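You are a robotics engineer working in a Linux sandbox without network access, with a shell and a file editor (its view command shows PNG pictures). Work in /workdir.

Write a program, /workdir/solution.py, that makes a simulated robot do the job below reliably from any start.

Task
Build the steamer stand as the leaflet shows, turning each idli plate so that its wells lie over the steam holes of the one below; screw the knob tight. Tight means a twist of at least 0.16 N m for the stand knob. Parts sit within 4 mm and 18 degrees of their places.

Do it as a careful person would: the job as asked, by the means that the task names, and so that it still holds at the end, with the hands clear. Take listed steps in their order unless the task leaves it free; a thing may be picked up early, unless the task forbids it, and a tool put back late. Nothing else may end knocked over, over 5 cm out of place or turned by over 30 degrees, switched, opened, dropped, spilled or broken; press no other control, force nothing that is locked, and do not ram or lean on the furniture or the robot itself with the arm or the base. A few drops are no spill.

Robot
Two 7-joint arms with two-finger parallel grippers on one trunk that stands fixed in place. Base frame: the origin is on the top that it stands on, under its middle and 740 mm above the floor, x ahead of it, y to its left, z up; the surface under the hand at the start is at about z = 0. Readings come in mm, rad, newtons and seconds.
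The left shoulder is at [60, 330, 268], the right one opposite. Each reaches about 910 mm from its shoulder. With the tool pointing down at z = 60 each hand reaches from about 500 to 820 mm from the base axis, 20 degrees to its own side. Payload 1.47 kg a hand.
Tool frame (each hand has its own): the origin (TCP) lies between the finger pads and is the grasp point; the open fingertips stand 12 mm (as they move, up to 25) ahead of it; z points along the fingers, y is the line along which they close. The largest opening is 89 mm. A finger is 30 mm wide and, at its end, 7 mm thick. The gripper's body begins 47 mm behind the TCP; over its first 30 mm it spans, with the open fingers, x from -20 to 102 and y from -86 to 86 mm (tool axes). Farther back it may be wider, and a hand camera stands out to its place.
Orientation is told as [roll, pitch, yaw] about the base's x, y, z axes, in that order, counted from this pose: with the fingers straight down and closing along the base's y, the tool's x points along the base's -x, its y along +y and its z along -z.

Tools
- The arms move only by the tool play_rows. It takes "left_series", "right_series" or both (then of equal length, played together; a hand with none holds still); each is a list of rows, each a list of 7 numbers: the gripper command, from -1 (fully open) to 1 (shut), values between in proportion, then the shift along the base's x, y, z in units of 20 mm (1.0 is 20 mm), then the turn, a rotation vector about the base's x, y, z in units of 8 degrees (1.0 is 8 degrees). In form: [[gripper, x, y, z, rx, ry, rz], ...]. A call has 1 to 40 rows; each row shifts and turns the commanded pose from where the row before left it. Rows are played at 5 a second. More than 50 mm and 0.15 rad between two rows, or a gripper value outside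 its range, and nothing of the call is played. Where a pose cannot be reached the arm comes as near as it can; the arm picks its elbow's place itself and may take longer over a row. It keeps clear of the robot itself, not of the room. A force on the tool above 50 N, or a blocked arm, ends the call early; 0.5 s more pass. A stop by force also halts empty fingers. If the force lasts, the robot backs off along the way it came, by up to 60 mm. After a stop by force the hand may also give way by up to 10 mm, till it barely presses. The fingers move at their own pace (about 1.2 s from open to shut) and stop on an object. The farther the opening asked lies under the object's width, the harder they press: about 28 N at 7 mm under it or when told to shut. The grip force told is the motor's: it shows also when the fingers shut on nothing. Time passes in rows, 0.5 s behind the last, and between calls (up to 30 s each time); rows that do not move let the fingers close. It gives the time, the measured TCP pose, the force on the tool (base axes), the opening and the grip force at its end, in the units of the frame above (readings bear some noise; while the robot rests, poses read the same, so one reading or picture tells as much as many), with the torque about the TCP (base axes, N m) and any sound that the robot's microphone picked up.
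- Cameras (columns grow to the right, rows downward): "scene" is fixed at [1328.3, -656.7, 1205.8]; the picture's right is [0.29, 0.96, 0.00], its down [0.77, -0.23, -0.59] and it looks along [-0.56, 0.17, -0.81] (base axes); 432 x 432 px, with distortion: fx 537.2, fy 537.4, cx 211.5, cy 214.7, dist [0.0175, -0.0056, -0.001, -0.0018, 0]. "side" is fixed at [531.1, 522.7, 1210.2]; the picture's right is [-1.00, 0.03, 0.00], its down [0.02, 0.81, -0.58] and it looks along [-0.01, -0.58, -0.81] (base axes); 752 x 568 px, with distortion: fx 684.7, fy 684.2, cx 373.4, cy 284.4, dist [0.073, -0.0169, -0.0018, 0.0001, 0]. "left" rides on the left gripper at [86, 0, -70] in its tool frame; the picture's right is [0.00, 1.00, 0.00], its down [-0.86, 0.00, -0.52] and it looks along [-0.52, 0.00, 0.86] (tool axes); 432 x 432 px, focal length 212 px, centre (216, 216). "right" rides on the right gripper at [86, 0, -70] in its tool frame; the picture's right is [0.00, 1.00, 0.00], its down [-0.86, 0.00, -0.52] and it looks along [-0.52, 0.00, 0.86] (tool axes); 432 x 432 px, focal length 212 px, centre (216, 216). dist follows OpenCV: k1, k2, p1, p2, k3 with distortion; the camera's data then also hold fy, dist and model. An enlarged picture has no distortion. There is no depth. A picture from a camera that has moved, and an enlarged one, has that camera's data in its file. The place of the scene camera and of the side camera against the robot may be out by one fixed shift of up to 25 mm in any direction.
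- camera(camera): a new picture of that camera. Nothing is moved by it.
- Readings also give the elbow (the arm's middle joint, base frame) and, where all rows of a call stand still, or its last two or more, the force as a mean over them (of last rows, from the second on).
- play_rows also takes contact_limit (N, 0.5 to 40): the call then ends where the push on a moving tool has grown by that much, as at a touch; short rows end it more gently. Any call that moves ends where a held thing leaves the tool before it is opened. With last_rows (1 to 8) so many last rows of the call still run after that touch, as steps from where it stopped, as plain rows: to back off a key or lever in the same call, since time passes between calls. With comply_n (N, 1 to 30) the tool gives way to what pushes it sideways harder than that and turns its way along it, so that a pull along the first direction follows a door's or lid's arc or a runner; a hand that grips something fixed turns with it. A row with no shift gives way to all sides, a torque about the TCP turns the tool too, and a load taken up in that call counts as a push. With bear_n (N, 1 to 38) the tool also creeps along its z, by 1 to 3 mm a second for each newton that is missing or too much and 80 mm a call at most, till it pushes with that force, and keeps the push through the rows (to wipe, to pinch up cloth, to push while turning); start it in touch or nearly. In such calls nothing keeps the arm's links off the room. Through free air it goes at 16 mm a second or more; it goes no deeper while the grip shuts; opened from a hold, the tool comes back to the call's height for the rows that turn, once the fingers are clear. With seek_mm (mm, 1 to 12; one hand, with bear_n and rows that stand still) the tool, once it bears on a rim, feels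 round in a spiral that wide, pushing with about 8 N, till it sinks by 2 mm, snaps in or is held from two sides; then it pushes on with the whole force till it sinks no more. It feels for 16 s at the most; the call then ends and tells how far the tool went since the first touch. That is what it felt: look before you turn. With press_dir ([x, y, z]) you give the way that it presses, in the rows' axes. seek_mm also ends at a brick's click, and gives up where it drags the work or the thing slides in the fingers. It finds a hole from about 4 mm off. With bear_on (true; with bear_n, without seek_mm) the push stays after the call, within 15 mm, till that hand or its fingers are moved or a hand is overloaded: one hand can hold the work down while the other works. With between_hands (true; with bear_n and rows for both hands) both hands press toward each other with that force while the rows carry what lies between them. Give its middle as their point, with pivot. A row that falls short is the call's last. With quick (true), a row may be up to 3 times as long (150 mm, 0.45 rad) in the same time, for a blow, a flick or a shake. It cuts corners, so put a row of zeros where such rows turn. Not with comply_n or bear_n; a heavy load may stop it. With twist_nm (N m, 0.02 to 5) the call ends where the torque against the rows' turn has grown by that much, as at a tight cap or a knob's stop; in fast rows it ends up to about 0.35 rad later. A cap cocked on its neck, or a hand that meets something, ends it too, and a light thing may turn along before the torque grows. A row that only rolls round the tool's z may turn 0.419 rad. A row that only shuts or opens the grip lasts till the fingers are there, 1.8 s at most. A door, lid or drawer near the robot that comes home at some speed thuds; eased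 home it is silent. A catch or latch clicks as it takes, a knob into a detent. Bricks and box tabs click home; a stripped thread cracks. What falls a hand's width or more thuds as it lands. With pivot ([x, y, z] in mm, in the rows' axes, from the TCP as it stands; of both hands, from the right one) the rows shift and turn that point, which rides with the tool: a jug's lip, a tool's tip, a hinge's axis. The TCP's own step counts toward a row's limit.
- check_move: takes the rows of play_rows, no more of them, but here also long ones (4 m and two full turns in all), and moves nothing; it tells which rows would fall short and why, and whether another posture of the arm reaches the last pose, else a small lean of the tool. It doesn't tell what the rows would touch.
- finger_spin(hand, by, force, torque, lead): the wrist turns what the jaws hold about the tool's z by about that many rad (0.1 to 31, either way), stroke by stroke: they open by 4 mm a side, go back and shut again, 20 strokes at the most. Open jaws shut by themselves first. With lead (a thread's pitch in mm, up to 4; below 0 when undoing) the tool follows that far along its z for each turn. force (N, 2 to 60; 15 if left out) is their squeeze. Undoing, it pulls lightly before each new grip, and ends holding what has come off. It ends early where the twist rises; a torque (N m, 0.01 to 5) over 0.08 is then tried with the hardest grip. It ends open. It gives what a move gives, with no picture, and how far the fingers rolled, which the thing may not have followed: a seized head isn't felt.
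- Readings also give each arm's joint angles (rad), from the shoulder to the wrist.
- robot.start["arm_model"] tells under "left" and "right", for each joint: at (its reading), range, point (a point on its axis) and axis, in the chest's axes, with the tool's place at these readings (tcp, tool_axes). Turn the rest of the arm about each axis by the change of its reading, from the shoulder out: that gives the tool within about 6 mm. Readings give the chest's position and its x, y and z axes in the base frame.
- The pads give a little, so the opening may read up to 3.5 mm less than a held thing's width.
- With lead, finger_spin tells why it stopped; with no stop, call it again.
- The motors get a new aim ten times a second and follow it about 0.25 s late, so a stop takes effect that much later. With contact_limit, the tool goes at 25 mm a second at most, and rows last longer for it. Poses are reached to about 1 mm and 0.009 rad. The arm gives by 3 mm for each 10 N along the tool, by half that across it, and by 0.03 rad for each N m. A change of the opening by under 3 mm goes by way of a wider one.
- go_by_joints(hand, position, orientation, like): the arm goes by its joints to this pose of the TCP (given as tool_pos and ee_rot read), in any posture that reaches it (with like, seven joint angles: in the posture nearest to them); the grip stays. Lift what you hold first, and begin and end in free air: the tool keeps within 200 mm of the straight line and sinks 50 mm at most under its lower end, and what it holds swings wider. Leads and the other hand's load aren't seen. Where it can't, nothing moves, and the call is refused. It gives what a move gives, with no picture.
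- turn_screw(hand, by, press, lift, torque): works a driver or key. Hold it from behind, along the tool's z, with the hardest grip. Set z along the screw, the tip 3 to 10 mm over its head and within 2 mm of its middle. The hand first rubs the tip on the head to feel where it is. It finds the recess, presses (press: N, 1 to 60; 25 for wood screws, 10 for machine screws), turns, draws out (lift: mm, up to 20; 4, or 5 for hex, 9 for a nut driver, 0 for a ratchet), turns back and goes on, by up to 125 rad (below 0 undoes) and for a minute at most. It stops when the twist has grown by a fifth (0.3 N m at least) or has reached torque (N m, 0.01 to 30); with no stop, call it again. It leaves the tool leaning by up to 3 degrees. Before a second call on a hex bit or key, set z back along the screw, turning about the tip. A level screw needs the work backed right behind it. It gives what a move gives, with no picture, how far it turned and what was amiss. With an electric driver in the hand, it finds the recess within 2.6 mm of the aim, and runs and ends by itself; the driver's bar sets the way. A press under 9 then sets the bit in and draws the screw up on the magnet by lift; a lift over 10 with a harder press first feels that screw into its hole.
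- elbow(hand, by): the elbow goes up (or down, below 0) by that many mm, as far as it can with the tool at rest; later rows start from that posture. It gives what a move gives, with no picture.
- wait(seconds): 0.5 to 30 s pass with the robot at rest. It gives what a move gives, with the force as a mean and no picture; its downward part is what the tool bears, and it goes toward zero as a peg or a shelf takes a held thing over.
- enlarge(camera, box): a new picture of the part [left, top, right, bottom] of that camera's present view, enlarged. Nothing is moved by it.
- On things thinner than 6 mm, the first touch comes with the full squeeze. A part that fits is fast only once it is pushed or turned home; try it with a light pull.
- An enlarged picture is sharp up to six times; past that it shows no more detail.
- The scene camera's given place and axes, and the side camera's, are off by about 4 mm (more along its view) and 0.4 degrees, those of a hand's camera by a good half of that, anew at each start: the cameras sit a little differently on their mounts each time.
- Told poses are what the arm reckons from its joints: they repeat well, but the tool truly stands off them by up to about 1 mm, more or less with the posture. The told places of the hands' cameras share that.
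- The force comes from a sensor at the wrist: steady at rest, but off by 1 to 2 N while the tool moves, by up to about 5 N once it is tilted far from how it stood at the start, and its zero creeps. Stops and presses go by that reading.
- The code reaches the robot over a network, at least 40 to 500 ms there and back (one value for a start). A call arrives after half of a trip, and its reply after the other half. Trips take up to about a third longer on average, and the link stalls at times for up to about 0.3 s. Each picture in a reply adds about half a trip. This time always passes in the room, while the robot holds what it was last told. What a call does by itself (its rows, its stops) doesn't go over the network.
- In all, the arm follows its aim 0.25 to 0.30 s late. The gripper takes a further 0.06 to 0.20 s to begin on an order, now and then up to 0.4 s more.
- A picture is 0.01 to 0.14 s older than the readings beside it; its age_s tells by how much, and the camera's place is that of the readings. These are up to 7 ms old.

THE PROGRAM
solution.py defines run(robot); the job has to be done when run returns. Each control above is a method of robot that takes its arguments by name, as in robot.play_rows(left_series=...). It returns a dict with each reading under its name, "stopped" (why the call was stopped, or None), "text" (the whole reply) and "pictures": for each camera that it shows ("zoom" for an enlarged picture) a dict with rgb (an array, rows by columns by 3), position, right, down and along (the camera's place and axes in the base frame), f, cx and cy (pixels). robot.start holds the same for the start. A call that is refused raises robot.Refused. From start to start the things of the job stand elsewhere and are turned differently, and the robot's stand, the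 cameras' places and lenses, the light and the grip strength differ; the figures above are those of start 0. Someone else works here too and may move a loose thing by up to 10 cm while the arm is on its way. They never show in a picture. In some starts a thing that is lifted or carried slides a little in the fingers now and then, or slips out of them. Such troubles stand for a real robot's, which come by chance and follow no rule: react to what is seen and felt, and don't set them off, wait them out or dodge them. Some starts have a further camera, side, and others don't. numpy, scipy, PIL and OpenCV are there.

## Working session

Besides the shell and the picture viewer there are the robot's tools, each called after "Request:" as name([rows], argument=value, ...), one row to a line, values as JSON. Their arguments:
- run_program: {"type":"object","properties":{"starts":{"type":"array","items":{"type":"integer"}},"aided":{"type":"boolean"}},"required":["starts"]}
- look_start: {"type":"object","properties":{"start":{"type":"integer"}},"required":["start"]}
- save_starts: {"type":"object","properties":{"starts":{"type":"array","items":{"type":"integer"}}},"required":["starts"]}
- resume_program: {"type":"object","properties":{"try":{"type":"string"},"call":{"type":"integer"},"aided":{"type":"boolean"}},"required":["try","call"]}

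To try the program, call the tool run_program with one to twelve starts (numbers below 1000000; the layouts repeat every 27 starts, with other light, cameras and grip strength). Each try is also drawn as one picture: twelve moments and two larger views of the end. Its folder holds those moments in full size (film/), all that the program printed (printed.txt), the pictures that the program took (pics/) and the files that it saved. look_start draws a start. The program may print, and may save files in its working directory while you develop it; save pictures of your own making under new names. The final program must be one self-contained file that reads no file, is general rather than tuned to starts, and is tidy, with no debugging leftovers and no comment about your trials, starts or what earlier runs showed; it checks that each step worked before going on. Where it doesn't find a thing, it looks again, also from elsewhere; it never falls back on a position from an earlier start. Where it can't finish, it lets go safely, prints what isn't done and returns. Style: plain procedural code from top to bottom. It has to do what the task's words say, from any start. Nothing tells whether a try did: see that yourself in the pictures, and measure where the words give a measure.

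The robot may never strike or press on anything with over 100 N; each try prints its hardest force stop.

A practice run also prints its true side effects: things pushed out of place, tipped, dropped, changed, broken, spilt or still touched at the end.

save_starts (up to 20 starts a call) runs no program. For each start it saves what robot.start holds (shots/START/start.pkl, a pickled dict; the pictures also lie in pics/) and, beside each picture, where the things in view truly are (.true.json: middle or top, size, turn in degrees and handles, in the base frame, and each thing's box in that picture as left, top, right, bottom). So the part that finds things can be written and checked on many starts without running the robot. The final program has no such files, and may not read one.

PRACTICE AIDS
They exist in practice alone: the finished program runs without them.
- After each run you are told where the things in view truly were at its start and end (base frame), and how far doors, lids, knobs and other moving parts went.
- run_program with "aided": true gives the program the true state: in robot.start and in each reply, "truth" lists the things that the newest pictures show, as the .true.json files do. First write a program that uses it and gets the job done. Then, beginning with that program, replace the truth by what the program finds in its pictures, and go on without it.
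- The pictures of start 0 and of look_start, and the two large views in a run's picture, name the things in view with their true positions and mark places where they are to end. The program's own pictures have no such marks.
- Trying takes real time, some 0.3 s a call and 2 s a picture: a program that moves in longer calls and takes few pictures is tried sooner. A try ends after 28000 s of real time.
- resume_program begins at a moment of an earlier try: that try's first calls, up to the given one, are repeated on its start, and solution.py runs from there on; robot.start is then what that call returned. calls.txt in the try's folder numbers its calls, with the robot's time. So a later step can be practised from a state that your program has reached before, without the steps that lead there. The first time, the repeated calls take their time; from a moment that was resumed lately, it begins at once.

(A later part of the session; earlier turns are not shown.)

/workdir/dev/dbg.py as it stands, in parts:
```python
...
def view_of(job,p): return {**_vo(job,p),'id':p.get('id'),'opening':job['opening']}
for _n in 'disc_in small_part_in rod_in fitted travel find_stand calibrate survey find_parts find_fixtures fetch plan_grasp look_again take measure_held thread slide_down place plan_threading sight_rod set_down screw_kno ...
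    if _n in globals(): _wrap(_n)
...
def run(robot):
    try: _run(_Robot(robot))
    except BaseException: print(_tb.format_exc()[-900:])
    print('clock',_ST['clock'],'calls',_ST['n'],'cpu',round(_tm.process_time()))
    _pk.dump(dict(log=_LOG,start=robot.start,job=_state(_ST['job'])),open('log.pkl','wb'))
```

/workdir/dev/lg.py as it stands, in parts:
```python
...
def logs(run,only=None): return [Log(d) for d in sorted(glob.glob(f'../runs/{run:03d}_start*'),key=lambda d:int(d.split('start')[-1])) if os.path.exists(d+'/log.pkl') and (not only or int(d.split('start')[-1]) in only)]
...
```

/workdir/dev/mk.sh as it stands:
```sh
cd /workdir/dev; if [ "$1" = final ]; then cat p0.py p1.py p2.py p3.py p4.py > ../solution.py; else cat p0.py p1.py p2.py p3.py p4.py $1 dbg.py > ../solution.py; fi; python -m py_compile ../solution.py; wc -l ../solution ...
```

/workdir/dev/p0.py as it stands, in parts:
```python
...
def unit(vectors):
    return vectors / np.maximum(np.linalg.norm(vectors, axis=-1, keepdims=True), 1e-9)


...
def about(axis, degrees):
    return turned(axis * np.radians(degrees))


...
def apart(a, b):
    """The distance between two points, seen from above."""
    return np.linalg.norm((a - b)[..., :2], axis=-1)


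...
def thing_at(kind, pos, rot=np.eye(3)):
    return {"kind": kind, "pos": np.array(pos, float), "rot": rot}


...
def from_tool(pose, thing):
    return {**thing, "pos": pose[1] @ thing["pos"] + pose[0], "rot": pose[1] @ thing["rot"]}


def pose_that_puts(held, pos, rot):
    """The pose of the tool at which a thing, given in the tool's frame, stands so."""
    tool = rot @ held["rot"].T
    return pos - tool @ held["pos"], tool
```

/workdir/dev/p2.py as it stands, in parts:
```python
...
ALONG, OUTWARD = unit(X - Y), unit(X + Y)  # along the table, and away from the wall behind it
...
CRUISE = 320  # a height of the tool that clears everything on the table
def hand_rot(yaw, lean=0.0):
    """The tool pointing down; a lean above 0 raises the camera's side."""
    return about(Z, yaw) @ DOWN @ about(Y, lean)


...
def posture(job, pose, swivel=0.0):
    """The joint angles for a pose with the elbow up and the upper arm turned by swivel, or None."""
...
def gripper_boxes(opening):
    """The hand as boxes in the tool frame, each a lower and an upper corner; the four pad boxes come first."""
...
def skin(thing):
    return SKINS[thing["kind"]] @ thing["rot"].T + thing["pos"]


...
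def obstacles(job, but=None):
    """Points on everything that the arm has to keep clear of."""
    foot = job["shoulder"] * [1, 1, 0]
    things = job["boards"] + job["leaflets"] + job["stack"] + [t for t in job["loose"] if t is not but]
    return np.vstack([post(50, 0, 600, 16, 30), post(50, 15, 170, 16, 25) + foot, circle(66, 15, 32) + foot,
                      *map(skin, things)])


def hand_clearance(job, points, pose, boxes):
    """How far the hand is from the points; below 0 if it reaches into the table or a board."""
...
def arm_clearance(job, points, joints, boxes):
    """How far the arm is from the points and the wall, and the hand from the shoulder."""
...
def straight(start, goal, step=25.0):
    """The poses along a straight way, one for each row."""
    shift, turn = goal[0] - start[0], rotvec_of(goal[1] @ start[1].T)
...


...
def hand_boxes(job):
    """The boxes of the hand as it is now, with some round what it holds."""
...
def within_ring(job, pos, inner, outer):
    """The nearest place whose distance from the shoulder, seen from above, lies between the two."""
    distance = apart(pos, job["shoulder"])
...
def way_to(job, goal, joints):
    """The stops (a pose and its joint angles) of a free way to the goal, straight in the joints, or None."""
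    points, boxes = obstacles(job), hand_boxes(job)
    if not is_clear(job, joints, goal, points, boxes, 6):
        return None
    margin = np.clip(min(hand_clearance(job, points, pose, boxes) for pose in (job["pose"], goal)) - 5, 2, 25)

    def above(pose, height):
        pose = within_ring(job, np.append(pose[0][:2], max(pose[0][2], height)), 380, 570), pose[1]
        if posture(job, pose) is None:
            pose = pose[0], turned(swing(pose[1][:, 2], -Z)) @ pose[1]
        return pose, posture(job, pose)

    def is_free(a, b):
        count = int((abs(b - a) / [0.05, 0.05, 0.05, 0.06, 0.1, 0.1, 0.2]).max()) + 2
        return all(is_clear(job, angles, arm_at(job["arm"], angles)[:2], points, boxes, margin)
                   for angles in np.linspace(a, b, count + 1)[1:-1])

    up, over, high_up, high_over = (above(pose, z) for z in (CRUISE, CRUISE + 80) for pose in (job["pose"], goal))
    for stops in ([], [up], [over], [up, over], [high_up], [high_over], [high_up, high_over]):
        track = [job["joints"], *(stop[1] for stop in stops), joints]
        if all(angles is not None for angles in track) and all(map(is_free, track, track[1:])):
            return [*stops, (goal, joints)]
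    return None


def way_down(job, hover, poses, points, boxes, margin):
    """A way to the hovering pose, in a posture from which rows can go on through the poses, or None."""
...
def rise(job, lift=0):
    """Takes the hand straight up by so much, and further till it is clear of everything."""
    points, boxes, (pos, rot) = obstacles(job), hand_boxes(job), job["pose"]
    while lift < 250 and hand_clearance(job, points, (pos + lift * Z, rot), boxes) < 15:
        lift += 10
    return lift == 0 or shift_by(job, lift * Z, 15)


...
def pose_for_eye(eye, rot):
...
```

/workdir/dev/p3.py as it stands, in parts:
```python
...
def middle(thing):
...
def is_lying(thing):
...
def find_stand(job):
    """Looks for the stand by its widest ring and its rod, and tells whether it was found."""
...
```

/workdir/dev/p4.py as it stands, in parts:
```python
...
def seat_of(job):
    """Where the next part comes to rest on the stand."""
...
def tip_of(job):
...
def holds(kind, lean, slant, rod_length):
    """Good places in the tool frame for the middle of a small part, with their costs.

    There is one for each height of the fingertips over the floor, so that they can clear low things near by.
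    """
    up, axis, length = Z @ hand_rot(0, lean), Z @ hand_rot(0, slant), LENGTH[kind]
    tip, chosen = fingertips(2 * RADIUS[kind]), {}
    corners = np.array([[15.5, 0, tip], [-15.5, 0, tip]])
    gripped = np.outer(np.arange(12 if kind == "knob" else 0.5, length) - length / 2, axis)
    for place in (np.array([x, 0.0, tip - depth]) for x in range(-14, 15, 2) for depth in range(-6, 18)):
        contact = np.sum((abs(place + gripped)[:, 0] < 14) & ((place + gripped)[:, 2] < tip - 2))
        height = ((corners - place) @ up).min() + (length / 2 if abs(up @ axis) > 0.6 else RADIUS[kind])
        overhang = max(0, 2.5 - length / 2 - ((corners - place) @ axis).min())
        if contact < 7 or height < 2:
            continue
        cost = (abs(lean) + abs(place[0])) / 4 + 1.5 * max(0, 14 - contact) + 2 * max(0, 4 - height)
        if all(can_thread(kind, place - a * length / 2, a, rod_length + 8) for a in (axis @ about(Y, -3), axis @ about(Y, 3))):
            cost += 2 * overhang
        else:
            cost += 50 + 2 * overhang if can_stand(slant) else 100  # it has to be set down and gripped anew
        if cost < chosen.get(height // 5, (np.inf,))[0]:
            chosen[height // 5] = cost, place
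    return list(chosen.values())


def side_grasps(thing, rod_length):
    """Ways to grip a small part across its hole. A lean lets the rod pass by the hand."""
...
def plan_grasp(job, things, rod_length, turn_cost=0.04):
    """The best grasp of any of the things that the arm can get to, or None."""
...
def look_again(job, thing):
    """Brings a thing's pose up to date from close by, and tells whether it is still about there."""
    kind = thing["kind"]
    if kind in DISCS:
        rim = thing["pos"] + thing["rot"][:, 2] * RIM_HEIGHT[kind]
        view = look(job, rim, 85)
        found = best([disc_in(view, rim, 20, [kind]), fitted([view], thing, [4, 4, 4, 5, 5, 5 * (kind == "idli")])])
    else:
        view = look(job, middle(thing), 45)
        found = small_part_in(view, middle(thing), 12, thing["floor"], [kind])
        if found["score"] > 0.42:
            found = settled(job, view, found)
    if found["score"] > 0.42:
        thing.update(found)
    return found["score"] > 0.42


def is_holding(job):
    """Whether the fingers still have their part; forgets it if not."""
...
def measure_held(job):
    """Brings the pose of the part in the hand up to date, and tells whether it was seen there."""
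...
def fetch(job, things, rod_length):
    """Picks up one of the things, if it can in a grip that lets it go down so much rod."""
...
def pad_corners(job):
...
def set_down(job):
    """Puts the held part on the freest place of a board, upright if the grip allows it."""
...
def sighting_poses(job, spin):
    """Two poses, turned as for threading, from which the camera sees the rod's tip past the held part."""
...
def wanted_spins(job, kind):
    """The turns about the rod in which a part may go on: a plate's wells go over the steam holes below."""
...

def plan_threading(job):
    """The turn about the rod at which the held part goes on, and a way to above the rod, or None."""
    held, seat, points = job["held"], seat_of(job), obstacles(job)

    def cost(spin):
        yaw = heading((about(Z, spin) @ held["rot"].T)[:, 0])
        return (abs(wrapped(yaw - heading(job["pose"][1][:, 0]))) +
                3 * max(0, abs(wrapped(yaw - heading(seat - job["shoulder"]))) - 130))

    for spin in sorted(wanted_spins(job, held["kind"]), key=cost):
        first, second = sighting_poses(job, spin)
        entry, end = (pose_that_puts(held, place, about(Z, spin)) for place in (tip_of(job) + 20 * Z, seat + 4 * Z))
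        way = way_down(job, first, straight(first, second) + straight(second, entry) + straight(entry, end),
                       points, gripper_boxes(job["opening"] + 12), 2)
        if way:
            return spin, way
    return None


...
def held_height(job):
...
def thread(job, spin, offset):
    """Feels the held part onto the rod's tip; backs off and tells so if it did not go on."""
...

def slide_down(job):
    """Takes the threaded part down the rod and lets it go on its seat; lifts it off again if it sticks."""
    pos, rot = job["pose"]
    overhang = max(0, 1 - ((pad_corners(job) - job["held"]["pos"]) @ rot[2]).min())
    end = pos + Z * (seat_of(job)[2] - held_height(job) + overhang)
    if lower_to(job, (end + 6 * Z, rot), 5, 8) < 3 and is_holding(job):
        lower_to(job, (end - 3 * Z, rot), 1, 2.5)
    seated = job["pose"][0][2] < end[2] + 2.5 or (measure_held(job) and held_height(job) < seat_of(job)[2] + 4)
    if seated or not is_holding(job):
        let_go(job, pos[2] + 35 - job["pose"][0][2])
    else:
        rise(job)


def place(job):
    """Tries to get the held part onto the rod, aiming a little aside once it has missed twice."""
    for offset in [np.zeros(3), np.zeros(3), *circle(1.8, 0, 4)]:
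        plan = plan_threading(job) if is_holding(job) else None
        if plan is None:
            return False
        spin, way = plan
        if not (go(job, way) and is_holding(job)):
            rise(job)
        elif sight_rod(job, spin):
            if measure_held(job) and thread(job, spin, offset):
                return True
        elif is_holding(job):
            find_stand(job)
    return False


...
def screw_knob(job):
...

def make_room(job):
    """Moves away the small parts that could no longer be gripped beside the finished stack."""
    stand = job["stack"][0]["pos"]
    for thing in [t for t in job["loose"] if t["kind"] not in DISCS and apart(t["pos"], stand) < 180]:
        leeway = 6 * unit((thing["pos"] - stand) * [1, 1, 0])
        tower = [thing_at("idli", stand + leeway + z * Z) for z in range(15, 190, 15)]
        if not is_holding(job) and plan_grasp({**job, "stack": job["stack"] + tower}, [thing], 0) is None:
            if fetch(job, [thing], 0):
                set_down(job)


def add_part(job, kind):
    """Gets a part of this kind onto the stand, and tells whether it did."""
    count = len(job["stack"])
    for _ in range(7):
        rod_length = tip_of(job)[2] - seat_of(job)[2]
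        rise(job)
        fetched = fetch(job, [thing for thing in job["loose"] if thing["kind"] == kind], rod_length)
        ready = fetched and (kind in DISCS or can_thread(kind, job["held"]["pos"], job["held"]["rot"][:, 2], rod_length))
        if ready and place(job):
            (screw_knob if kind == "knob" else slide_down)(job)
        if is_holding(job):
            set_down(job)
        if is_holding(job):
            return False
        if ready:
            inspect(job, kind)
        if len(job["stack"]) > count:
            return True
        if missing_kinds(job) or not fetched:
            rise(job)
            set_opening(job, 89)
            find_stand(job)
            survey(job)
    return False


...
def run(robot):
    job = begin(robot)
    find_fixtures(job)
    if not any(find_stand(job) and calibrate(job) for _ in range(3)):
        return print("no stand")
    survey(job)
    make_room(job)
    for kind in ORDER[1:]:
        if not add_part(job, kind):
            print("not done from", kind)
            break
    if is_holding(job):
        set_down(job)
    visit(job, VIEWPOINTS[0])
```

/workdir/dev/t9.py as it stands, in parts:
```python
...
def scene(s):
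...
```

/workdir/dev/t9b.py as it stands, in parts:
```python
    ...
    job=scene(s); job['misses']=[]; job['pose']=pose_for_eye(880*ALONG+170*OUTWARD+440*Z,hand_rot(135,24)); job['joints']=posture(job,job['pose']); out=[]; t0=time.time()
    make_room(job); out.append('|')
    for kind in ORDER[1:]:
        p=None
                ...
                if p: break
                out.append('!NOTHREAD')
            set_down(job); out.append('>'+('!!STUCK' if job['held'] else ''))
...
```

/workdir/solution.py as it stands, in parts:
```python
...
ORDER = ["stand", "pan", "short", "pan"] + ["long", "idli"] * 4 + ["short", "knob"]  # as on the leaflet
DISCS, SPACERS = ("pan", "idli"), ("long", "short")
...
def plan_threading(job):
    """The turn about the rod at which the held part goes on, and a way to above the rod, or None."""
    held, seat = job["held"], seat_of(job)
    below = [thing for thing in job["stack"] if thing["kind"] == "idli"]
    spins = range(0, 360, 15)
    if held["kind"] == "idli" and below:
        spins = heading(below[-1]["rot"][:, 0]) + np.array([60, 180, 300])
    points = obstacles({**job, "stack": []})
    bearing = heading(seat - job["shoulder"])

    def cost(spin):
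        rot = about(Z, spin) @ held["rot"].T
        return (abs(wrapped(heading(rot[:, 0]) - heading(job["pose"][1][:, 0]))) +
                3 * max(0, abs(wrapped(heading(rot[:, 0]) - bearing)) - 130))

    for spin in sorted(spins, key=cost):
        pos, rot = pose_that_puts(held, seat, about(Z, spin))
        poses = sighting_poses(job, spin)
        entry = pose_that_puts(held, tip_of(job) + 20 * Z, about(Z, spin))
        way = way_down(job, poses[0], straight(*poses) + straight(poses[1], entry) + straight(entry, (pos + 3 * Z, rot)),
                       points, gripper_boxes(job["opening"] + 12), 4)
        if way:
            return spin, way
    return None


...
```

```bash
cd /workdir/dev && cat > t10.py <<'EOF'
from t9 import *
for s in (12,19):
    job=scene(s); job['misses']=[]; job['pose']=pose_for_eye(880*ALONG+170*OUTWARD+440*Z,hand_rot(135,24)); job['joints']=posture(job,job['pose']); job['opening']=30
    L=logs(9,[{12:66,19:73}[s]])[0]; print([(t['kind'],middle(t).round(1),t['rot'][:,2]) for t in L.end['loose'] if is_lying(t)])
    th=[t for t in job['loose'] if is_lying(t)][0]; pts=obstacles(job,but=th); print(s,middle(th),th['rot'][:,2],[((middle(th)-b['pos'])@b['rot']).round() for b in job['boards']],sorted((round(apart(middle(t),middle(th))),t['kind']) for t in job['loose'])[1:3])
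    job['arm']['limits'][3,0]=.3; R={}
    for g in side_grasps(th,33):
        b=gripper_boxes(g['opening']); c=hand_clearance(job,pts,g['pose'],b); q=posture(job,g['pose']); qh=posture(job,(g['pose'][0]+30*g['away']+75*Z,g['pose'][1]))
        k=tuple(g['pose'][1][:2,2].round(2).tolist())
        if q is not None and c>R.get(k,(-2,))[0]: R[k]=(round(float(c),1),round(g['cost']),round(float(q[3]),2),qh is not None and round(float(qh[3]),2))
    for k in sorted(R): print('  ',k,R[k])
EOF
python t10.py; cat > /tmp/x.py <<'EOF'
s=open('t9b.py').read()
s=s.replace("out.append('!NOTHREAD')","""out.append('!NOTHREAD'); print(seat_of(job),job['pose'][0],job['joints'])
                for sp in wanted_spins(job,kind):
                    for h in sighting_poses(job,sp)+[pose_that_puts(job['held'],seat_of(job)+4*Z,about(Z,sp))]:
                        q=posture(job,h); print(round(sp),h[0].round(),q,q is not None and (round(hand_clearance(job,obstacles(job),h,gripper_boxes(16)),1),round(arm_clearance(job,obstacles(job),q,hand_boxes(job))),way_to(job,h,q) is not None))""")
exec(s)
EOF
PYTHONPATH=. python /tmp/x.py 14
```

```text
[('short', array([ 792.2, -343.3,    9. ]), array([0.86, 0.51, 0.  ]))]
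12 [ 787.  -347.     8.6] [0.87 0.5  0.  ] [array([ 190., -460.,    9.]), array([177.,  78.,   9.])] [(128, 'long'), (146, 'short')]
   (0.1, -0.17) (-1.0, 111, 0.93, 0.86)
   (0.13, 0.29) (-1.0, 48, 0.98, 0.94)
   (0.22, 0.13) (-1.0, 37, 1.24, 1.19)
   (0.27, 0.35) (-1.0, 61, 1.2, 1.23)
   (0.28, 0.36) (-1.0, 129, 1.2, 1.23)
   (0.32, -0.03) (-1.0, 48, 1.41, 1.44)
   (0.35, 0.2) (-1.0, 50, 1.39, 1.38)
   (0.37, 0.21) (0.0, 118, 1.39, 1.38)
   (0.38, 0.41) (-1.0, 66, 1.33, 1.4)
   (0.44, 0.05) (-1.0, 61, 1.54, 1.61)
   (0.45, 0.06) (-1.0, 129, 1.54, 1.62)
   (0.46, 0.26) (0.0, 55, 1.47, 1.5)
   (0.48, 0.45) (-1.0, 67, 1.43, 1.53)
   (0.54, 0.12) (-1.0, 66, 1.58, 1.72)
   (0.56, 0.32) (0.0, 56, 1.52, 1.59)
   (0.6, 0.49) (-1.0, 68, 1.49, 1.63)
   (0.63, 0.19) (-1.0, 67, 1.56, 1.75)
   (0.66, 0.38) (-1.0, 57, 1.55, 1.63)
   (0.67, 0.51) (-1.0, 63, 1.54, 1.69)
   (0.72, 0.28) (-1.0, 68, 1.56, 1.74)
   (0.73, 0.42) (-1.0, 52, 1.58, 1.67)
   (0.78, 0.33) (-1.0, 63, 1.61, 1.78)
[('short', array([ 762.7, -251.5,    9. ]), array([0.65, 0.76, 0.  ]))]
19 [ 763.  -256.     8.6] [-0.67 -0.74  0.  ] [array([ 158., -419.,    9.]), array([176., 112.,   9.])] [(75, 'long'), (150, 'long')]
   (0.0, 0.0) (-1.0, 100, 0.88, 0.71)
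   (0.04, 0.32) (-1.0, 48, 1.03, 0.96)
   (0.14, -0.13) (-1.0, 111, 1.2, 1.16)
   (0.14, 0.42) (-1.0, 61, 1.21, 1.21)
   (0.15, 0.43) (-1.0, 129, 1.21, 1.22)
   (0.17, 0.19) (-1.0, 37, 1.32, 1.28)
   (0.23, 0.5) (-1.0, 66, 1.33, 1.36)
   (0.27, 0.3) (0.0, 50, 1.44, 1.43)
   (0.28, 0.31) (2.7, 124, 1.44, 1.43)
   (0.31, 0.07) (-1.0, 48, 1.53, 1.56)
   (0.32, 0.58) (-1.0, 67, 1.42, 1.49)
   (0.35, 0.39) (1.6, 61, 1.51, 1.52)
   (0.4, 0.19) (-1.0, 61, 1.61, 1.68)
   (0.41, 0.2) (-1.0, 129, 1.61, 1.68)
   (0.42, 0.65) (-1.0, 68, 1.48, 1.59)
   (0.43, 0.48) (0.3, 62, 1.55, 1.6)
   (0.47, 0.29) (-1.0, 66, 1.63, 1.75)
   (0.48, 0.69) (-1.0, 63, 1.52, 1.65)
   (0.51, 0.57) (-1.0, 57, 1.58, 1.65)
   (0.54, 0.38) (-1.0, 67, 1.63, 1.78)
   (0.56, 0.62) (-1.0, 52, 1.61, 1.68)
   (0.6, 0.49) (-1.0, 68, 1.64, 1.8)
   (0.64, 0.55) (-1.0, 63, 1.67, 1.82)Traceback (most recent call last):
  File "/tmp/x.py", line 6, in <module>
    exec(s)
    ~~~~^^^
  File "<string>", line 1, in <module>
  File "/workdir/dev/t9.py", line 1, in <module>
    from lg import *
  File "/workdir/dev/lg.py", line 1, in <module>
    from tv import *
  File "/workdir/dev/tv.py", line 2, in <module>
    import numpy as np,cv2
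ModuleNotFoundError: No module named 'cv2'
```

```bash
cd /workdir/dev && python - <<'EOF'
s=open('p4.py').read()
s=s.replace('''        if cost < chosen.get(height // 5, (np.inf,))[0]:
            chosen[height // 5] = cost, place''','''        zone = height // 5, (place[0] + 4.5) // 9
        if zone not in chosen or cost < chosen[zone][0]:
            chosen[zone] = cost, place''').replace("(place[0] + 4.5) // 9","(place[0] + 3) // 6")
s=s.replace("There is one for each height of the fingertips over the floor, so that they can clear low things near by.","There is one for each zone of the pads, so that the fingers can keep off things near by.")
a=s.index('def make_room'); b=s.index('def add_part')
s=s[:a]+'''def make_room(job):
    """Moves away the small parts that could no longer be gripped once the next disc is on the stand."""
    seat = seat_of(job)
    for thing in [t for t in job["loose"] if t["kind"] not in DISCS and apart(t["pos"], seat) < 180]:
        leeway = 6 * unit((thing["pos"] - seat) * [1, 1, 0])
        stack = job["stack"] + [thing_at("pan", seat + leeway + z * Z) for z in (-8, 4)]
        if not is_holding(job) and plan_grasp({**job, "stack": stack}, [thing], 0) is None and fetch(job, [thing], 0):
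            set_down(job)


'''+s[b:]
s=s.replace('''    make_room(job)
    for kind in ORDER[1:]:
''','''    for kind in ORDER[1:]:
        if kind in DISCS:
            make_room(job)
''')
open('p4.py','w').write(s)
s=open('t9b.py').read()
s=s.replace("    make_room(job); out.append('|')\n","").replace("        p=None\n","        p=None\n        if kind in DISCS:\n            n=len(out); make_room(job)\n            if len(out)>n: out.append('>>')\n")
open('t9b.py','w').write(s)
EOF
cp /tmp/x.py t9c.py; python t9c.py 14;  (python t9b.py 4 6 12 18 > /tmp/a.txt 2>&1 & python t9b.py 1 7 13 19 21 >/tmp/b.txt 2>&1; wait; sort -n /tmp/a.txt /tmp/b.txt)
```

```text
[ 472.  -335.   179.9] [ 344.33 -206.21  157.91] [ 0.41 -0.46  0.    2.7  -0.    0.91  0.83]
225 [ 513. -353.  274.] [-0.05 -0.08  0.    2.   -0.    1.22 -1.67] (np.float64(40.4), 149, False)
225 [ 419. -428.  274.] [-0.27 -0.36  0.    2.27 -0.    1.23 -1.89] (np.float64(89.2), 149, False)
225 [ 404. -339.  212.] [-0.03 -0.41  0.    2.49 -0.    1.06 -1.65] (np.float64(17.3), 149, False)
345 [ 467. -291.  274.] [ 0.1  -0.23  0.    2.15 -0.    1.22  2.66] (np.float64(40.5), 149, False)
345 [ 579. -335.  274.] [-0.01  0.14  0.    1.74 -0.    1.26  2.56] (np.float64(88.8), 149, False)
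345 [ 509. -392.  212.] [-0.14 -0.04  0.    2.13 -0.    1.05  2.43] (np.float64(17.8), 149, False)
465 [ 436. -361.  274.] [-0.08 -0.34  0.    2.25 -0.    1.23  0.39] (np.float64(40.9), 149, False)
465 [ 418. -242.  274.] [ 0.24 -0.37  0.    2.27 -0.    1.23  0.71] (np.float64(89.4), 149, False)
465 [ 503. -274.  212.] [ 0.12 -0.06  0.    2.16 -0.    1.04  0.6 ] (np.float64(17.6), 149, False)
14 p8 s40 p20 l40 i0 l32+ i0 l32 i0 l0 i0 !NOTHREAD > i0 s0+ k0 8s
1 p8 s40 p8 l40+ i0 l32+ i0 l24+ i0 l0 i0 s0 k15 > k0 13s
4 p8 s40+ p8 l40+ i0 l32 i0+ l15/75+ !NOTHREAD > l15/75 i0 l15/75 i0 s0 k0 7s
6 l24/66 >> p8+ s40 p20 l15/75 i0 l32+ i0 l24 ? i0 l25 ? i0 ? s0 k0 ? ? 5s
7 p8 s40 p20 l40 i0 l32 i0 l24 i0 l0 i0 s15 k32/58 > k0 6s
12 p8 s40 p14 l40+ i0 l32+ i0+ l24 i0 l0+ i0 s15/75 !NOTHREAD > s15/75 !NOTHREAD > s15/75 !NOTHREAD > s15/75 !NOTHREAD > k0 8s
13 p8 s40+ p20 l40 i0 l32 i0 l24 i0+ l0 i0 s0+ k0 6s
18 p8 s40+ p20 l40 i0 l32+ i0 l40+ i0 l0 i0 s0 k0 8s
19 p8 s40 p14 l32+ i0+ l32+ i0 l24 i0 l0 i0 s15/75 !NOTHREAD > s15/75 !NOTHREAD > s15/75 !NOTHREAD > s15/75 !NOTHREAD > k0+ 7s
21 p8 s40 p26 l32 i0 l32 i0+ l24 i0 l0 i0 s0 k0 ? 6s
```

```bash
cd /workdir/dev && python - <<'EOF'
s=open('p2.py').read()
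s=s.replace('''    def above(pose, height):
        pose = within_ring(job, np.append(pose[0][:2], max(pose[0][2], height)), 380, 570), pose[1]''','''    def above(pose, height, inner=380):
        pose = within_ring(job, np.append(pose[0][:2], max(pose[0][2], height)), inner, 570), pose[1]''')
s=s.replace('''    for stops in ([], [up], [over], [up, over], [high_up], [high_over], [high_up, high_over]):''','''    sheer = above(job["pose"], CRUISE, 260)
    for stops in ([], [up], [over], [up, over], [high_up], [high_over], [high_up, high_over], [sheer], [sheer, high_over]):''')
open('p2.py','w').write(s)
EOF
sed -i 's/for sp in wanted_spins(job,kind):/for sp in wanted_spins(job,kind)[::6][:4*(k==0)]:/; s/print(seat_of(job),/print(job["held"]["pos"],seat_of(job),/' t9c.py; python t9c.py 14 12 4
```

```text
[-0.   68.2  27.91] [ 472.  -335.   179.9] [ 344.33 -206.21  157.91] [ 0.41 -0.46  0.    2.7  -0.    0.91  0.83]
225 [ 513. -353.  274.] [-0.05 -0.08  0.    2.   -0.    1.22 -1.67] (np.float64(40.4), 149, False)
225 [ 419. -428.  274.] [-0.27 -0.36  0.    2.27 -0.    1.23 -1.89] (np.float64(89.2), 149, True)
225 [ 404. -339.  212.] [-0.03 -0.41  0.    2.49 -0.    1.06 -1.65] (np.float64(17.3), 149, False)
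14 p8 s40 p20 l40 i0 l32+ i0 l32 i0 l0 i0 !NOTHREAD > i0 s0+ k0 10s
[ 3.24  0.   22.81] [ 516.  -373.   181.2] [ 790.66 -344.89  136.47] [-0.06  0.86  0.    1.1   0.17  0.96  2.48]
0 [ 453. -328.  277.] None False
0 [ 473. -408.  247.] [-0.25 -0.56  0.    2.84  2.63  0.5  -2.75] (np.float64(29.0), 52, True)
0 [ 493. -373.  188.] [-0.23  0.33  0.    2.93 -0.22 -1.43 -0.03] (np.float64(0.0), 16, False)
90 [ 471. -436.  277.] [-0.74  0.39  0.    1.77  0.89  1.98 -2.41] (np.float64(48.4), 58, True)
90 [ 551. -416.  247.] [-0.62  0.59  0.    1.56  0.98  1.91 -2.33] (np.float64(29.0), 88, True)
90 [ 516. -396.  188.] [-0.61  0.56  0.    1.77  0.94  1.8  -2.49] (np.float64(0.0), 62, False)
180 [ 579. -418.  277.] None False
180 [ 559. -338.  247.] None False
180 [ 539. -373.  188.] None False
270 [ 561. -310.  277.] [ 0.51  0.46  0.    1.68 -1.06  1.83  2.28] (np.float64(64.5), 104, True)
270 [ 481. -330.  247.] [ 0.54  0.26  0.    2.04 -1.01  1.77  2.43] (np.float64(29.0), 104, True)
270 [ 516. -350.  188.] [ 0.46  0.43  0.    1.98 -1.06  1.67  2.49] (np.float64(0.0), 104, False)
[-2.76 -0.   23.81] [ 516.  -373.   181.2] [329.44  34.61 148.28] [0.87 0.21 0.   1.99 0.14 1.17 0.45]
[-2.76 -0.   23.81] [ 516.  -373.   181.2] [329.44  34.61 148.28] [0.87 0.21 0.   1.99 0.14 1.17 0.45]
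[-2.76 -0.   23.81] [ 516.  -373.   181.2] [329.44  34.61 148.28] [0.87 0.21 0.   1.99 0.14 1.17 0.45]
12 p8 s40 p14 l40+ i0 l32+ i0+ l24 i0 l0+ i0 s15/75 !NOTHREAD > s15/75 !NOTHREAD > s15/75 !NOTHREAD > s15/75 !NOTHREAD > k0 9s
[-8.56  0.   25.36] [ 520.  -286.   126.6] [ 642.38 -282.2   135.88] [0.01 0.63 0.   1.4  0.18 1.31 0.67]
0 [ 458. -241.  289.] [ 0.25 -0.71  0.    2.83 -2.41  0.36  2.51] (inf, 41, True)
0 [ 478. -321.  259.] None False
0 [ 498. -286.  145.] None False
90 [ 475. -348.  289.] [-0.59  0.21  0.    1.99  0.99  1.86 -2.37] (np.float64(63.7), 40, True)
90 [ 555. -328.  259.] [-0.47  0.43  0.    1.77  1.07  1.77 -2.32] (np.float64(35.2), 34, True)
90 [ 520. -308.  145.] [-0.45  0.53  0.    1.96  1.06  1.62 -2.56] (np.float64(0.0), 31, False)
180 [ 582. -331.  289.] None False
180 [ 562. -251.  259.] None False
180 [ 542. -286.  145.] None False
270 [ 565. -224.  289.] [ 0.64  0.62  0.    1.4  -1.01  1.99  2.23] (inf, 41, True)
270 [ 485. -244.  259.] [ 0.69  0.4   0.    1.8  -0.92  1.92  2.42] (np.float64(35.2), 41, True)
270 [ 520. -264.  145.] [ 0.6   0.65  0.    1.75 -0.94  1.75  2.54] (np.float64(0.0), 41, False)
4 p8 s40+ p8 l40+ i0 l32 i0+ l15/75+ !NOTHREAD > l15/75 i0 l15/75 i0 s0 k0 7s
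```

```bash
cd /workdir/dev && python - <<'EOF'
s=open('p2.py').read()
s=s.replace('''for pose in (job["pose"], goal)) - 5, 2, 25)''','''for pose in (job["pose"], goal)) * 0.6, 2, 25)''')
s=s.replace('''(pos + lift * Z, rot), boxes) < 15:''','''(pos + lift * Z, rot), boxes) < 20:''')
open('p2.py','w').write(s)
s=open('p4.py').read()
s=s.replace('''def plan_threading(job):''','''def release_pose(job, spin):
    """The pose in which the held part is on its seat, or as near as the hand can take it."""
    pos, rot = pose_that_puts(job["held"], seat_of(job), about(Z, spin))
    points, boxes = np.vstack([skin(thing) for thing in job["stack"][-2:]]), gripper_boxes(job["opening"] + 12)
    lift = max(0, 1 - ((pad_corners(job) - job["held"]["pos"]) @ rot[2]).min())
    while lift < 20 and hand_clearance(job, points, (pos + lift * Z, rot), boxes[4:]) < 4:
        lift += 2
    return pos + lift * Z, rot


def plan_threading(job):''')
s=s.replace('''        entry, end = (pose_that_puts(held, place, about(Z, spin)) for place in (tip_of(job) + 20 * Z, seat + 4 * Z))
        way = way_down(job, first, straight(first, second) + straight(second, entry) + straight(entry, end),
                       points, gripper_boxes(job["opening"] + 12), 2)''','''        entry = pose_that_puts(held, tip_of(job) + 20 * Z, about(Z, spin))
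        poses = straight(first, second) + straight(second, entry) + straight(entry, release_pose(job, spin))
        way = way_down(job, first, poses, points, gripper_boxes(job["opening"] + 12), 0.9)''')
s=s.replace('''def slide_down(job):''','''def slide_down(job, spin):''')
s=s.replace('''    overhang = max(0, 1 - ((pad_corners(job) - job["held"]["pos"]) @ rot[2]).min())
    end = pos + Z * (seat_of(job)[2] - held_height(job) + overhang)
''','''    end = pos + Z * (from_tool(release_pose(job, spin), job["held"])["pos"][2] - held_height(job))
''')
s=s.replace('''    """Tries to get the held part onto the rod, aiming a little aside once it has missed twice."""''','''    """Tries to get the held part onto the rod and home, aiming a little aside once it has missed twice."""''')
s=s.replace('''        if plan is None:
            return False
        spin, way = plan''','''        if plan is None:
            return
        spin, way = plan''')
s=s.replace('''            if measure_held(job) and thread(job, spin, offset):
                return True
        elif is_holding(job):
            find_stand(job)
    return False
''','''            if measure_held(job) and thread(job, spin, offset):
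                return screw_knob(job) if job["held"]["kind"] == "knob" else slide_down(job, spin)
        elif is_holding(job):
            find_stand(job)
''')
s=s.replace('''        if ready and place(job):
            (screw_knob if kind == "knob" else slide_down)(job)
''','''        if ready:
            place(job)
''')
open('p4.py','w').write(s)
s=open('dbg.py').read()
s=s.replace("screw_knob release fit_part check_stack search","screw_knob inspect part_on_seat add_part make_room rise let_go find_strays tighten")
s=s.replace("""    print('clock',""","""    print(' '.join(f"{e['n']}{e['name'][:6]}" for e in _LOG if e['t']=='fn' and (e['name'] in('survey','set_down') or e.get('out') is False)))
    print('clock',""")
open('dbg.py','w').write(s)
EOF
(python t9b.py 4 14 > /tmp/a.txt 2>&1 & python t9b.py 12 19 >/tmp/b.txt 2>&1; wait; sort -n /tmp/a.txt /tmp/b.txt); sh mk.sh
```

```text
4 p8 s40+ p8 l40+ i0 l32 i0+ l15/75+ i0 l15/75+ i0 s0 k0 6s
12 p8 s40 p14 l40+ i0 l32+ i0+ l24 i0 l0+ i0 s15/75 k0 6s
14 p8 s40 p20 l40 i0 l32+ i0 l32 i0 l0 i0 s0 k0 7s
19 p8 s40 p14 l32+ i0+ l32+ i0 l24 i0 l0 i0 s15/75 k0+ 5s
1373 ../solution.py
```

Request:
run_program(starts=[81,84,92,85,88,93], aided=true)

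```text
start 81: the program ran to its end; ended at 1010 s after 838 calls; force stops 0; side effects: none; picture: runs/012_start81/film.png
truly, at the start (base frame, mm): steamer stand middle [501.0, -395.0, 107.0], turned 130.0 degrees; dhokla pan middle [883.0, -596.0, 23.0], turned 131.0 degrees; short spacer middle [602.0, -163.0, 7.0], turned 45.0 degrees; dhokla pan middle [676.0, -725.0, 23.0], turned -152.0 degrees; long spacer middle [660.0, -213.0, 13.0], turned -104.0 degrees; idli plate middle [554.0, -567.0, 24.0], turned -134.0 degrees; long spacer middle [638.0, -334.0, 13.0], turned -113.0 degrees; idli plate middle [408.0, -203.0, 24.0], turned 44.0 degrees; long spacer middle [638.0, -247.0, 13.0], turned -55.0 degrees; idli plate middle [182.0, -162.0, 24.0], turned 35.0 degrees; long spacer middle [404.0, -480.0, 13.0], turned 58.0 degrees; idli plate middle [303.0, 31.0, 22.0], turned 27.0 degrees; short spacer middle [406.0, -335.0, 19.0], turned 121.0 degrees; stand knob middle [687.0, -270.0, 13.0], turned 162.0 degrees; plate board middle [341.0, -175.0, 6.0], turned 135.0 degrees; steamer stand leaflet middle [283.0, -619.0, 133.0], turned 123.0 degrees
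truly, at the end (base frame, mm): steamer stand middle [501.0, -396.0, 107.0], turned 130.0 degrees; dhokla pan middle [501.0, -396.0, 61.0], turned 130.0 degrees; short spacer middle [602.0, -163.0, 7.0], turned 45.0 degrees; dhokla pan middle [501.0, -396.0, 25.0], turned -153.0 degrees; long spacer middle [500.0, -397.0, 114.0], turned -96.0 degrees; idli plate middle [500.0, -397.0, 98.0], turned -135.0 degrees; long spacer middle [501.0, -397.0, 85.0], turned -121.0 degrees; idli plate middle [501.0, -396.0, 126.0], turned 45.0 degrees; long spacer middle [500.0, -397.0, 142.0], turned -30.0 degrees; idli plate middle [182.0, -162.0, 24.0], turned 35.0 degrees; long spacer middle [501.0, -396.0, 170.0], turned 43.0 degrees; idli plate middle [501.0, -396.0, 155.0], turned -15.0 degrees; short spacer middle [501.0, -396.0, 43.0], turned 129.0 degrees; stand knob middle [687.0, -270.0, 13.0], turned 162.0 degrees; plate board middle [341.0, -175.0, 6.0], turned 135.0 degrees
not done from long
22survey 54fetch 57take 62measur 66survey 113fetch 119survey 194fetch 198take 203measur 208survey 396add_pa 432survey 468travel 492fetch 496survey 528travel 547fetch 551survey 588travel 613fetch 617survey 655travel 677fetch 681survey 716travel 740fetch 744survey 779travel 801fetch 805survey
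clock 1010.4 calls 837 cpu 147

start 84: the program ran to its end; ended at 1324 s after 847 calls; force stops 0; side effects: none; picture: runs/012_start84/film.png
truly, at the start (base frame, mm): steamer stand middle [537.0, -359.0, 107.0], turned 139.0 degrees; dhokla pan middle [869.0, -524.0, 23.0], turned 109.0 degrees; short spacer middle [801.0, -342.0, 7.0], turned 169.0 degrees; dhokla pan middle [780.0, -700.0, 23.0], turned -50.0 degrees; long spacer middle [617.0, -286.0, 13.0], turned 48.0 degrees; idli plate middle [586.0, -548.0, 24.0], turned 147.0 degrees; long spacer middle [676.0, -415.0, 25.0], turned 54.0 degrees; idli plate middle [328.0, -276.0, 24.0], turned -177.0 degrees; long spacer middle [415.0, -435.0, 13.0], turned 79.0 degrees; idli plate middle [135.0, -178.0, 23.0], turned 115.0 degrees; long spacer middle [669.0, -215.0, 13.0], turned -179.0 degrees; idli plate middle [313.0, -7.0, 24.0], turned 55.0 degrees; short spacer middle [565.0, -111.0, 7.0], turned 158.0 degrees; stand knob middle [456.0, -176.0, 25.0], turned -58.0 degrees; steamer stand leaflet middle [305.0, -635.0, 133.0], turned 135.0 degrees; plate board middle [333.0, -156.0, 6.0], turned 133.0 degrees
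truly, at the end (base frame, mm): steamer stand middle [539.0, -359.0, 107.0], turned 139.0 degrees; dhokla pan middle [540.0, -360.0, 61.0], turned 108.0 degrees; short spacer middle [801.0, -342.0, 7.0], turned 169.0 degrees; dhokla pan middle [540.0, -360.0, 25.0], turned -49.0 degrees; long spacer middle [336.0, 40.0, 20.0], turned 30.0 degrees; idli plate middle [540.0, -360.0, 155.0], turned 179.0 degrees; long spacer middle [539.0, -360.0, 114.0], turned 46.0 degrees; idli plate middle [540.0, -359.0, 126.0], turned -121.0 degrees; long spacer middle [539.0, -360.0, 85.0], turned 71.0 degrees; idli plate middle [135.0, -178.0, 23.0], turned 115.0 degrees; long spacer middle [539.0, -359.0, 142.0], turned 164.0 degrees; idli plate middle [539.0, -359.0, 98.0], turned 59.0 degrees; short spacer middle [539.0, -359.0, 43.0], turned 164.0 degrees; stand knob middle [456.0, -176.0, 25.0], turned -58.0 degrees; plate board middle [333.0, -156.0, 6.0], turned 133.0 degrees
not done from long
22survey 141set_do 281set_do 296fetch 299take 305measur 309survey 398add_pa 408sight_ 411travel 411travel 415sight_ 422sight_ 429sight_ 436sight_ 443sight_ 449set_do 474sight_ 481sight_ 488sight_ 495sight_ 502sight_ 509sight_ 515set_do 540sight_ 547sight_ 554sight_ 561sight_ 568sight_ 575sight_ 579set_do 604sight_ 611sight_ 618sight_ 625sight_ 632sight_ 639sight_ 645set_do 670sight_ 677sight_ 682sight_ 687sight_ 692sight_ 697sight_ 701set_do 726sight_ 733sight_ 740sight_ 747sight_ 754sight_ 761sight_ 767set_do 792sight_ 799sight_ 806sight_ 811sight_ 818sight_ 825sight_ 829set_do
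clock 1323.6 calls 845 cpu 60

start 92: the program ran to its end; ended at 567 s after 366 calls; force stops 0; side effects: idli long3 is still touched; picture: runs/012_start92/film.png
truly, at the start (base frame, mm): steamer stand middle [514.0, -307.0, 107.0], turned 132.0 degrees; dhokla pan middle [876.0, -436.0, 23.0], turned 18.0 degrees; short spacer middle [697.0, -359.0, 19.0], turned -41.0 degrees; dhokla pan middle [691.0, -678.0, 22.0], turned 147.0 degrees; long spacer middle [411.0, -395.0, 13.0], turned -109.0 degrees; idli plate middle [598.0, -463.0, 24.0], turned 145.0 degrees; long spacer middle [582.0, -66.0, 13.0], turned 118.0 degrees; idli plate middle [343.0, -209.0, 24.0], turned -175.0 degrees; long spacer middle [650.0, -346.0, 25.0], turned 79.0 degrees; idli plate middle [142.0, -104.0, 24.0], turned 169.0 degrees; long spacer middle [511.0, -13.0, 13.0], turned -129.0 degrees; idli plate middle [394.0, 26.0, 24.0], turned 134.0 degrees; short spacer middle [653.0, -260.0, 7.0], turned -166.0 degrees; stand knob middle [587.0, -143.0, 13.0], turned -107.0 degrees; steamer stand leaflet middle [301.0, -563.0, 133.0], turned 142.0 degrees; plate board middle [343.0, -88.0, 6.0], turned 135.0 degrees
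truly, at the end (base frame, mm): steamer stand middle [511.0, -307.0, 107.0], turned 132.0 degrees; dhokla pan middle [511.0, -307.0, 61.0], turned 21.0 degrees; short spacer middle [697.0, -359.0, 19.0], turned -41.0 degrees; dhokla pan middle [511.0, -307.0, 25.0], turned 149.0 degrees; long spacer middle [511.0, -306.0, 85.0], turned -130.0 degrees; idli plate middle [511.0, -306.0, 98.0], turned 151.0 degrees; long spacer middle [511.0, -306.0, 142.0], turned 105.0 degrees; idli plate middle [343.0, -209.0, 24.0], turned -175.0 degrees; long spacer middle [511.0, -306.0, 114.0], turned 62.0 degrees; idli plate middle [142.0, -104.0, 24.0], turned 169.0 degrees; long spacer middle [517.0, -277.0, 333.0], turned -33.0 degrees; idli plate middle [511.0, -306.0, 126.0], turned 90.0 degrees; short spacer middle [510.0, -306.0, 43.0], turned 149.0 degrees; stand knob middle [587.0, -143.0, 13.0], turned -107.0 degrees; plate board middle [343.0, -88.0, 6.0], turned 135.0 degrees; steamer stand leaflet middle [301.0, -563.0, 133.0], turned 142.0 degrees
not done from long
22survey 237add_pa 272survey 315travel 363set_do 363set_do
clock 567.0 calls 364 cpu 44

start 85: the program ran to its end; ended at 719 s after 587 calls; force stops 0; side effects: none; picture: runs/012_start85/film.png
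truly, at the start (base frame, mm): steamer stand middle [520.0, -286.0, 107.0], turned 135.0 degrees; dhokla pan middle [824.0, -451.0, 23.0], turned 40.0 degrees; short spacer middle [497.0, -397.0, 7.0], turned 65.0 degrees; dhokla pan middle [701.0, -657.0, 23.0], turned -106.0 degrees; long spacer middle [641.0, -281.0, 8.0], turned 49.0 degrees; idli plate middle [590.0, -478.0, 24.0], turned 146.0 degrees; long spacer middle [425.0, -354.0, 13.0], turned -155.0 degrees; idli plate middle [332.0, -239.0, 24.0], turned 63.0 degrees; long spacer middle [641.0, -342.0, 25.0], turned 3.0 degrees; idli plate middle [223.0, -88.0, 24.0], turned -130.0 degrees; long spacer middle [553.0, -151.0, 8.0], turned 51.0 degrees; idli plate middle [343.0, 32.0, 24.0], turned 160.0 degrees; short spacer middle [527.0, -81.0, 19.0], turned -4.0 degrees; stand knob middle [429.0, -89.0, 25.0], turned 125.0 degrees; steamer stand leaflet middle [301.0, -530.0, 133.0], turned 134.0 degrees; plate board middle [343.0, -88.0, 6.0], turned 135.0 degrees
truly, at the end (base frame, mm): steamer stand middle [520.0, -287.0, 107.0], turned 135.0 degrees; dhokla pan middle [520.0, -288.0, 61.0], turned 39.0 degrees; short spacer middle [520.0, -288.0, 43.0], turned 103.0 degrees; dhokla pan middle [520.0, -288.0, 25.0], turned -106.0 degrees; long spacer middle [206.0, -35.0, 20.0], turned 50.0 degrees; idli plate middle [590.0, -478.0, 24.0], turned 146.0 degrees; long spacer middle [520.0, -288.0, 85.0], turned -164.0 degrees; idli plate middle [332.0, -239.0, 24.0], turned 63.0 degrees; long spacer middle [520.0, -288.0, 114.0], turned 10.0 degrees; idli plate middle [519.0, -287.0, 98.0], turned -135.0 degrees; long spacer middle [340.0, 48.0, 20.0], turned 50.0 degrees; idli plate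 middle [519.0, -288.0, 126.0], turned 165.0 degrees; short spacer middle [527.0, -81.0, 19.0], turned -4.0 degrees; stand knob middle [429.0, -89.0, 25.0], turned 125.0 degrees; plate board middle [343.0, -88.0, 6.0], turned 135.0 degrees; steamer stand leaflet middle [301.0, -530.0, 133.0], turned 134.0 degrees
not done from long
22survey 235add_pa 247sight_ 252sight_ 257sight_ 262sight_ 267sight_ 272sight_ 276set_do 315set_do 331fetch 338survey 374sight_ 379sight_ 384sight_ 389sight_ 394sight_ 399sight_ 403set_do 430sight_ 435sight_ 440sight_ 445sight_ 450sight_ 455sight_ 459set_do 486sight_ 491sight_ 496sight_ 501sight_ 506sight_ 511sight_ 515set_do 542sight_ 547sight_ 552sight_ 557sight_ 562sight_ 567sight_ 571set_do
clock 718.9 calls 587 cpu 46

start 88: the program ran to its end; ended at 1110 s after 945 calls; force stops 0; side effects: none; picture: runs/012_start88/film.png
truly, at the start (base frame, mm): steamer stand middle [455.0, -425.0, 107.0], turned -49.0 degrees; dhokla pan middle [863.0, -591.0, 23.0], turned 147.0 degrees; short spacer middle [772.0, -400.0, 19.0], turned -171.0 degrees; dhokla pan middle [728.0, -734.0, 23.0], turned -141.0 degrees; long spacer middle [712.0, -466.0, 25.0], turned 123.0 degrees; idli plate middle [585.0, -543.0, 24.0], turned 140.0 degrees; long spacer middle [627.0, -310.0, 13.0], turned 136.0 degrees; idli plate middle [343.0, -279.0, 24.0], turned -175.0 degrees; long spacer middle [610.0, -338.0, 13.0], turned 48.0 degrees; idli plate middle [223.0, -159.0, 24.0], turned -130.0 degrees; long spacer middle [612.0, -230.0, 13.0], turned 51.0 degrees; idli plate middle [368.0, -18.0, 24.0], turned 29.0 degrees; short spacer middle [694.0, -248.0, 7.0], turned -46.0 degrees; stand knob middle [561.0, -202.0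, 17.0], turned 46.0 degrees; steamer stand leaflet middle [259.0, -580.0, 133.0], turned 131.0 degrees; plate board middle [343.0, -159.0, 6.0], turned 135.0 degrees
truly, at the end (base frame, mm): steamer stand middle [455.0, -425.0, 107.0], turned -49.0 degrees; dhokla pan middle [455.0, -426.0, 61.0], turned 147.0 degrees; short spacer middle [772.0, -400.0, 19.0], turned -171.0 degrees; dhokla pan middle [455.0, -425.0, 25.0], turned -141.0 degrees; long spacer middle [455.0, -425.0, 142.0], turned 104.0 degrees; idli plate middle [454.0, -425.0, 126.0], turned 90.0 degrees; long spacer middle [452.0, -77.0, 20.0], turned -150.0 degrees; idli plate middle [454.0, -425.0, 155.0], turned 151.0 degrees; long spacer middle [455.0, -425.0, 114.0], turned 60.0 degrees; idli plate middle [223.0, -159.0, 24.0], turned -130.0 degrees; long spacer middle [454.0, -426.0, 85.0], turned 30.0 degrees; idli plate middle [454.0, -426.0, 98.0], turned 30.0 degrees; short spacer middle [454.0, -425.0, 43.0], turned -49.0 degrees; stand knob middle [561.0, -202.0, 17.0], turned 46.0 degrees; plate board middle [343.0, -159.0, 6.0], turned 135.0 degrees
not done from long
22survey 195set_do 211sight_ 218sight_ 225sight_ 232sight_ 239sight_ 246sight_ 252set_do 377add_pa 387sight_ 394sight_ 401sight_ 408sight_ 415sight_ 422sight_ 428set_do 453sight_ 460sight_ 467sight_ 474sight_ 481sight_ 488sight_ 494set_do 519sight_ 526sight_ 533sight_ 540sight_ 547sight_ 554sight_ 560set_do 585sight_ 592sight_ 599sight_ 606sight_ 613sight_ 620sight_ 626set_do 644survey 743travel 756sight_ 763sight_ 770sight_ 777sight_ 784sight_ 791sight_ 797set_do 822sight_ 829sight_ 836sight_ 843sight_ 850sight_ 857sight_ 863set_do 888sight_ 895sight_ 902sight_ 909sight_ 916sight_ 923sight_ 929set_do
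clock 1110.0 calls 945 cpu 79

start 93: the program ran to its end; ended at 769 s after 738 calls; force stops 0; side effects: none; picture: runs/012_start93/film.png
truly, at the start (base frame, mm): steamer stand middle [516.0, -373.0, 107.0], turned 133.0 degrees; dhokla pan middle [873.0, -545.0, 23.0], turned -101.0 degrees; short spacer middle [787.0, -347.0, 8.0], turned 120.0 degrees; dhokla pan middle [722.0, -684.0, 23.0], turned -129.0 degrees; long spacer middle [689.0, -429.0, 25.0], turned 37.0 degrees; idli plate middle [607.0, -519.0, 24.0], turned -118.0 degrees; long spacer middle [507.0, -198.0, 25.0], turned -44.0 degrees; idli plate middle [336.0, -278.0, 24.0], turned -136.0 degrees; long spacer middle [671.0, -210.0, 13.0], turned 158.0 degrees; idli plate middle [133.0, -174.0, 24.0], turned 161.0 degrees; long spacer middle [417.0, -415.0, 13.0], turned 69.0 degrees; idli plate middle [317.0, 27.0, 24.0], turned -113.0 degrees; short spacer middle [653.0, -288.0, 7.0], turned 126.0 degrees; stand knob middle [383.0, -123.0, 25.0], turned -39.0 degrees; steamer stand leaflet middle [296.0, -610.0, 133.0], turned 133.0 degrees; plate board middle [324.0, -157.0, 6.0], turned 135.0 degrees
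truly, at the end (base frame, mm): steamer stand middle [516.0, -369.0, 107.0], turned 133.0 degrees; dhokla pan middle [516.0, -369.0, 61.0], turned -99.0 degrees; short spacer middle [787.0, -347.0, 8.0], turned 120.0 degrees; dhokla pan middle [516.0, -369.0, 25.0], turned -129.0 degrees; long spacer middle [515.0, -369.0, 170.0], turned 30.0 degrees; idli plate middle [515.0, -369.0, 126.0], turned -60.0 degrees; long spacer middle [516.0, -369.0, 114.0], turned -45.0 degrees; idli plate middle [515.0, -369.0, 155.0], turned -119.0 degrees; long spacer middle [516.0, -369.0, 142.0], turned 145.0 degrees; idli plate middle [133.0, -174.0, 24.0], turned 161.0 degrees; long spacer middle [515.0, -369.0, 85.0], turned 120.0 degrees; idli plate middle [516.0, -369.0, 98.0], turned -120.0 degrees; short spacer middle [516.0, -369.0, 43.0], turned 133.0 degrees; stand knob middle [383.0, -123.0, 25.0], turned -39.0 degrees; plate board middle [324.0, -157.0, 6.0], turned 135.0 degrees
not done from long
22survey 62fetch 65take 70measur 74survey 296fetch 299take 304measur 308survey 382add_pa 382fetch 385take 391measur 395survey 448survey 479fetch 486survey 517fetch 524survey 564travel 591fetch 595survey 624fetch 643survey 672fetch 679survey 712travel
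clock 768.6 calls 738 cpu 112
```

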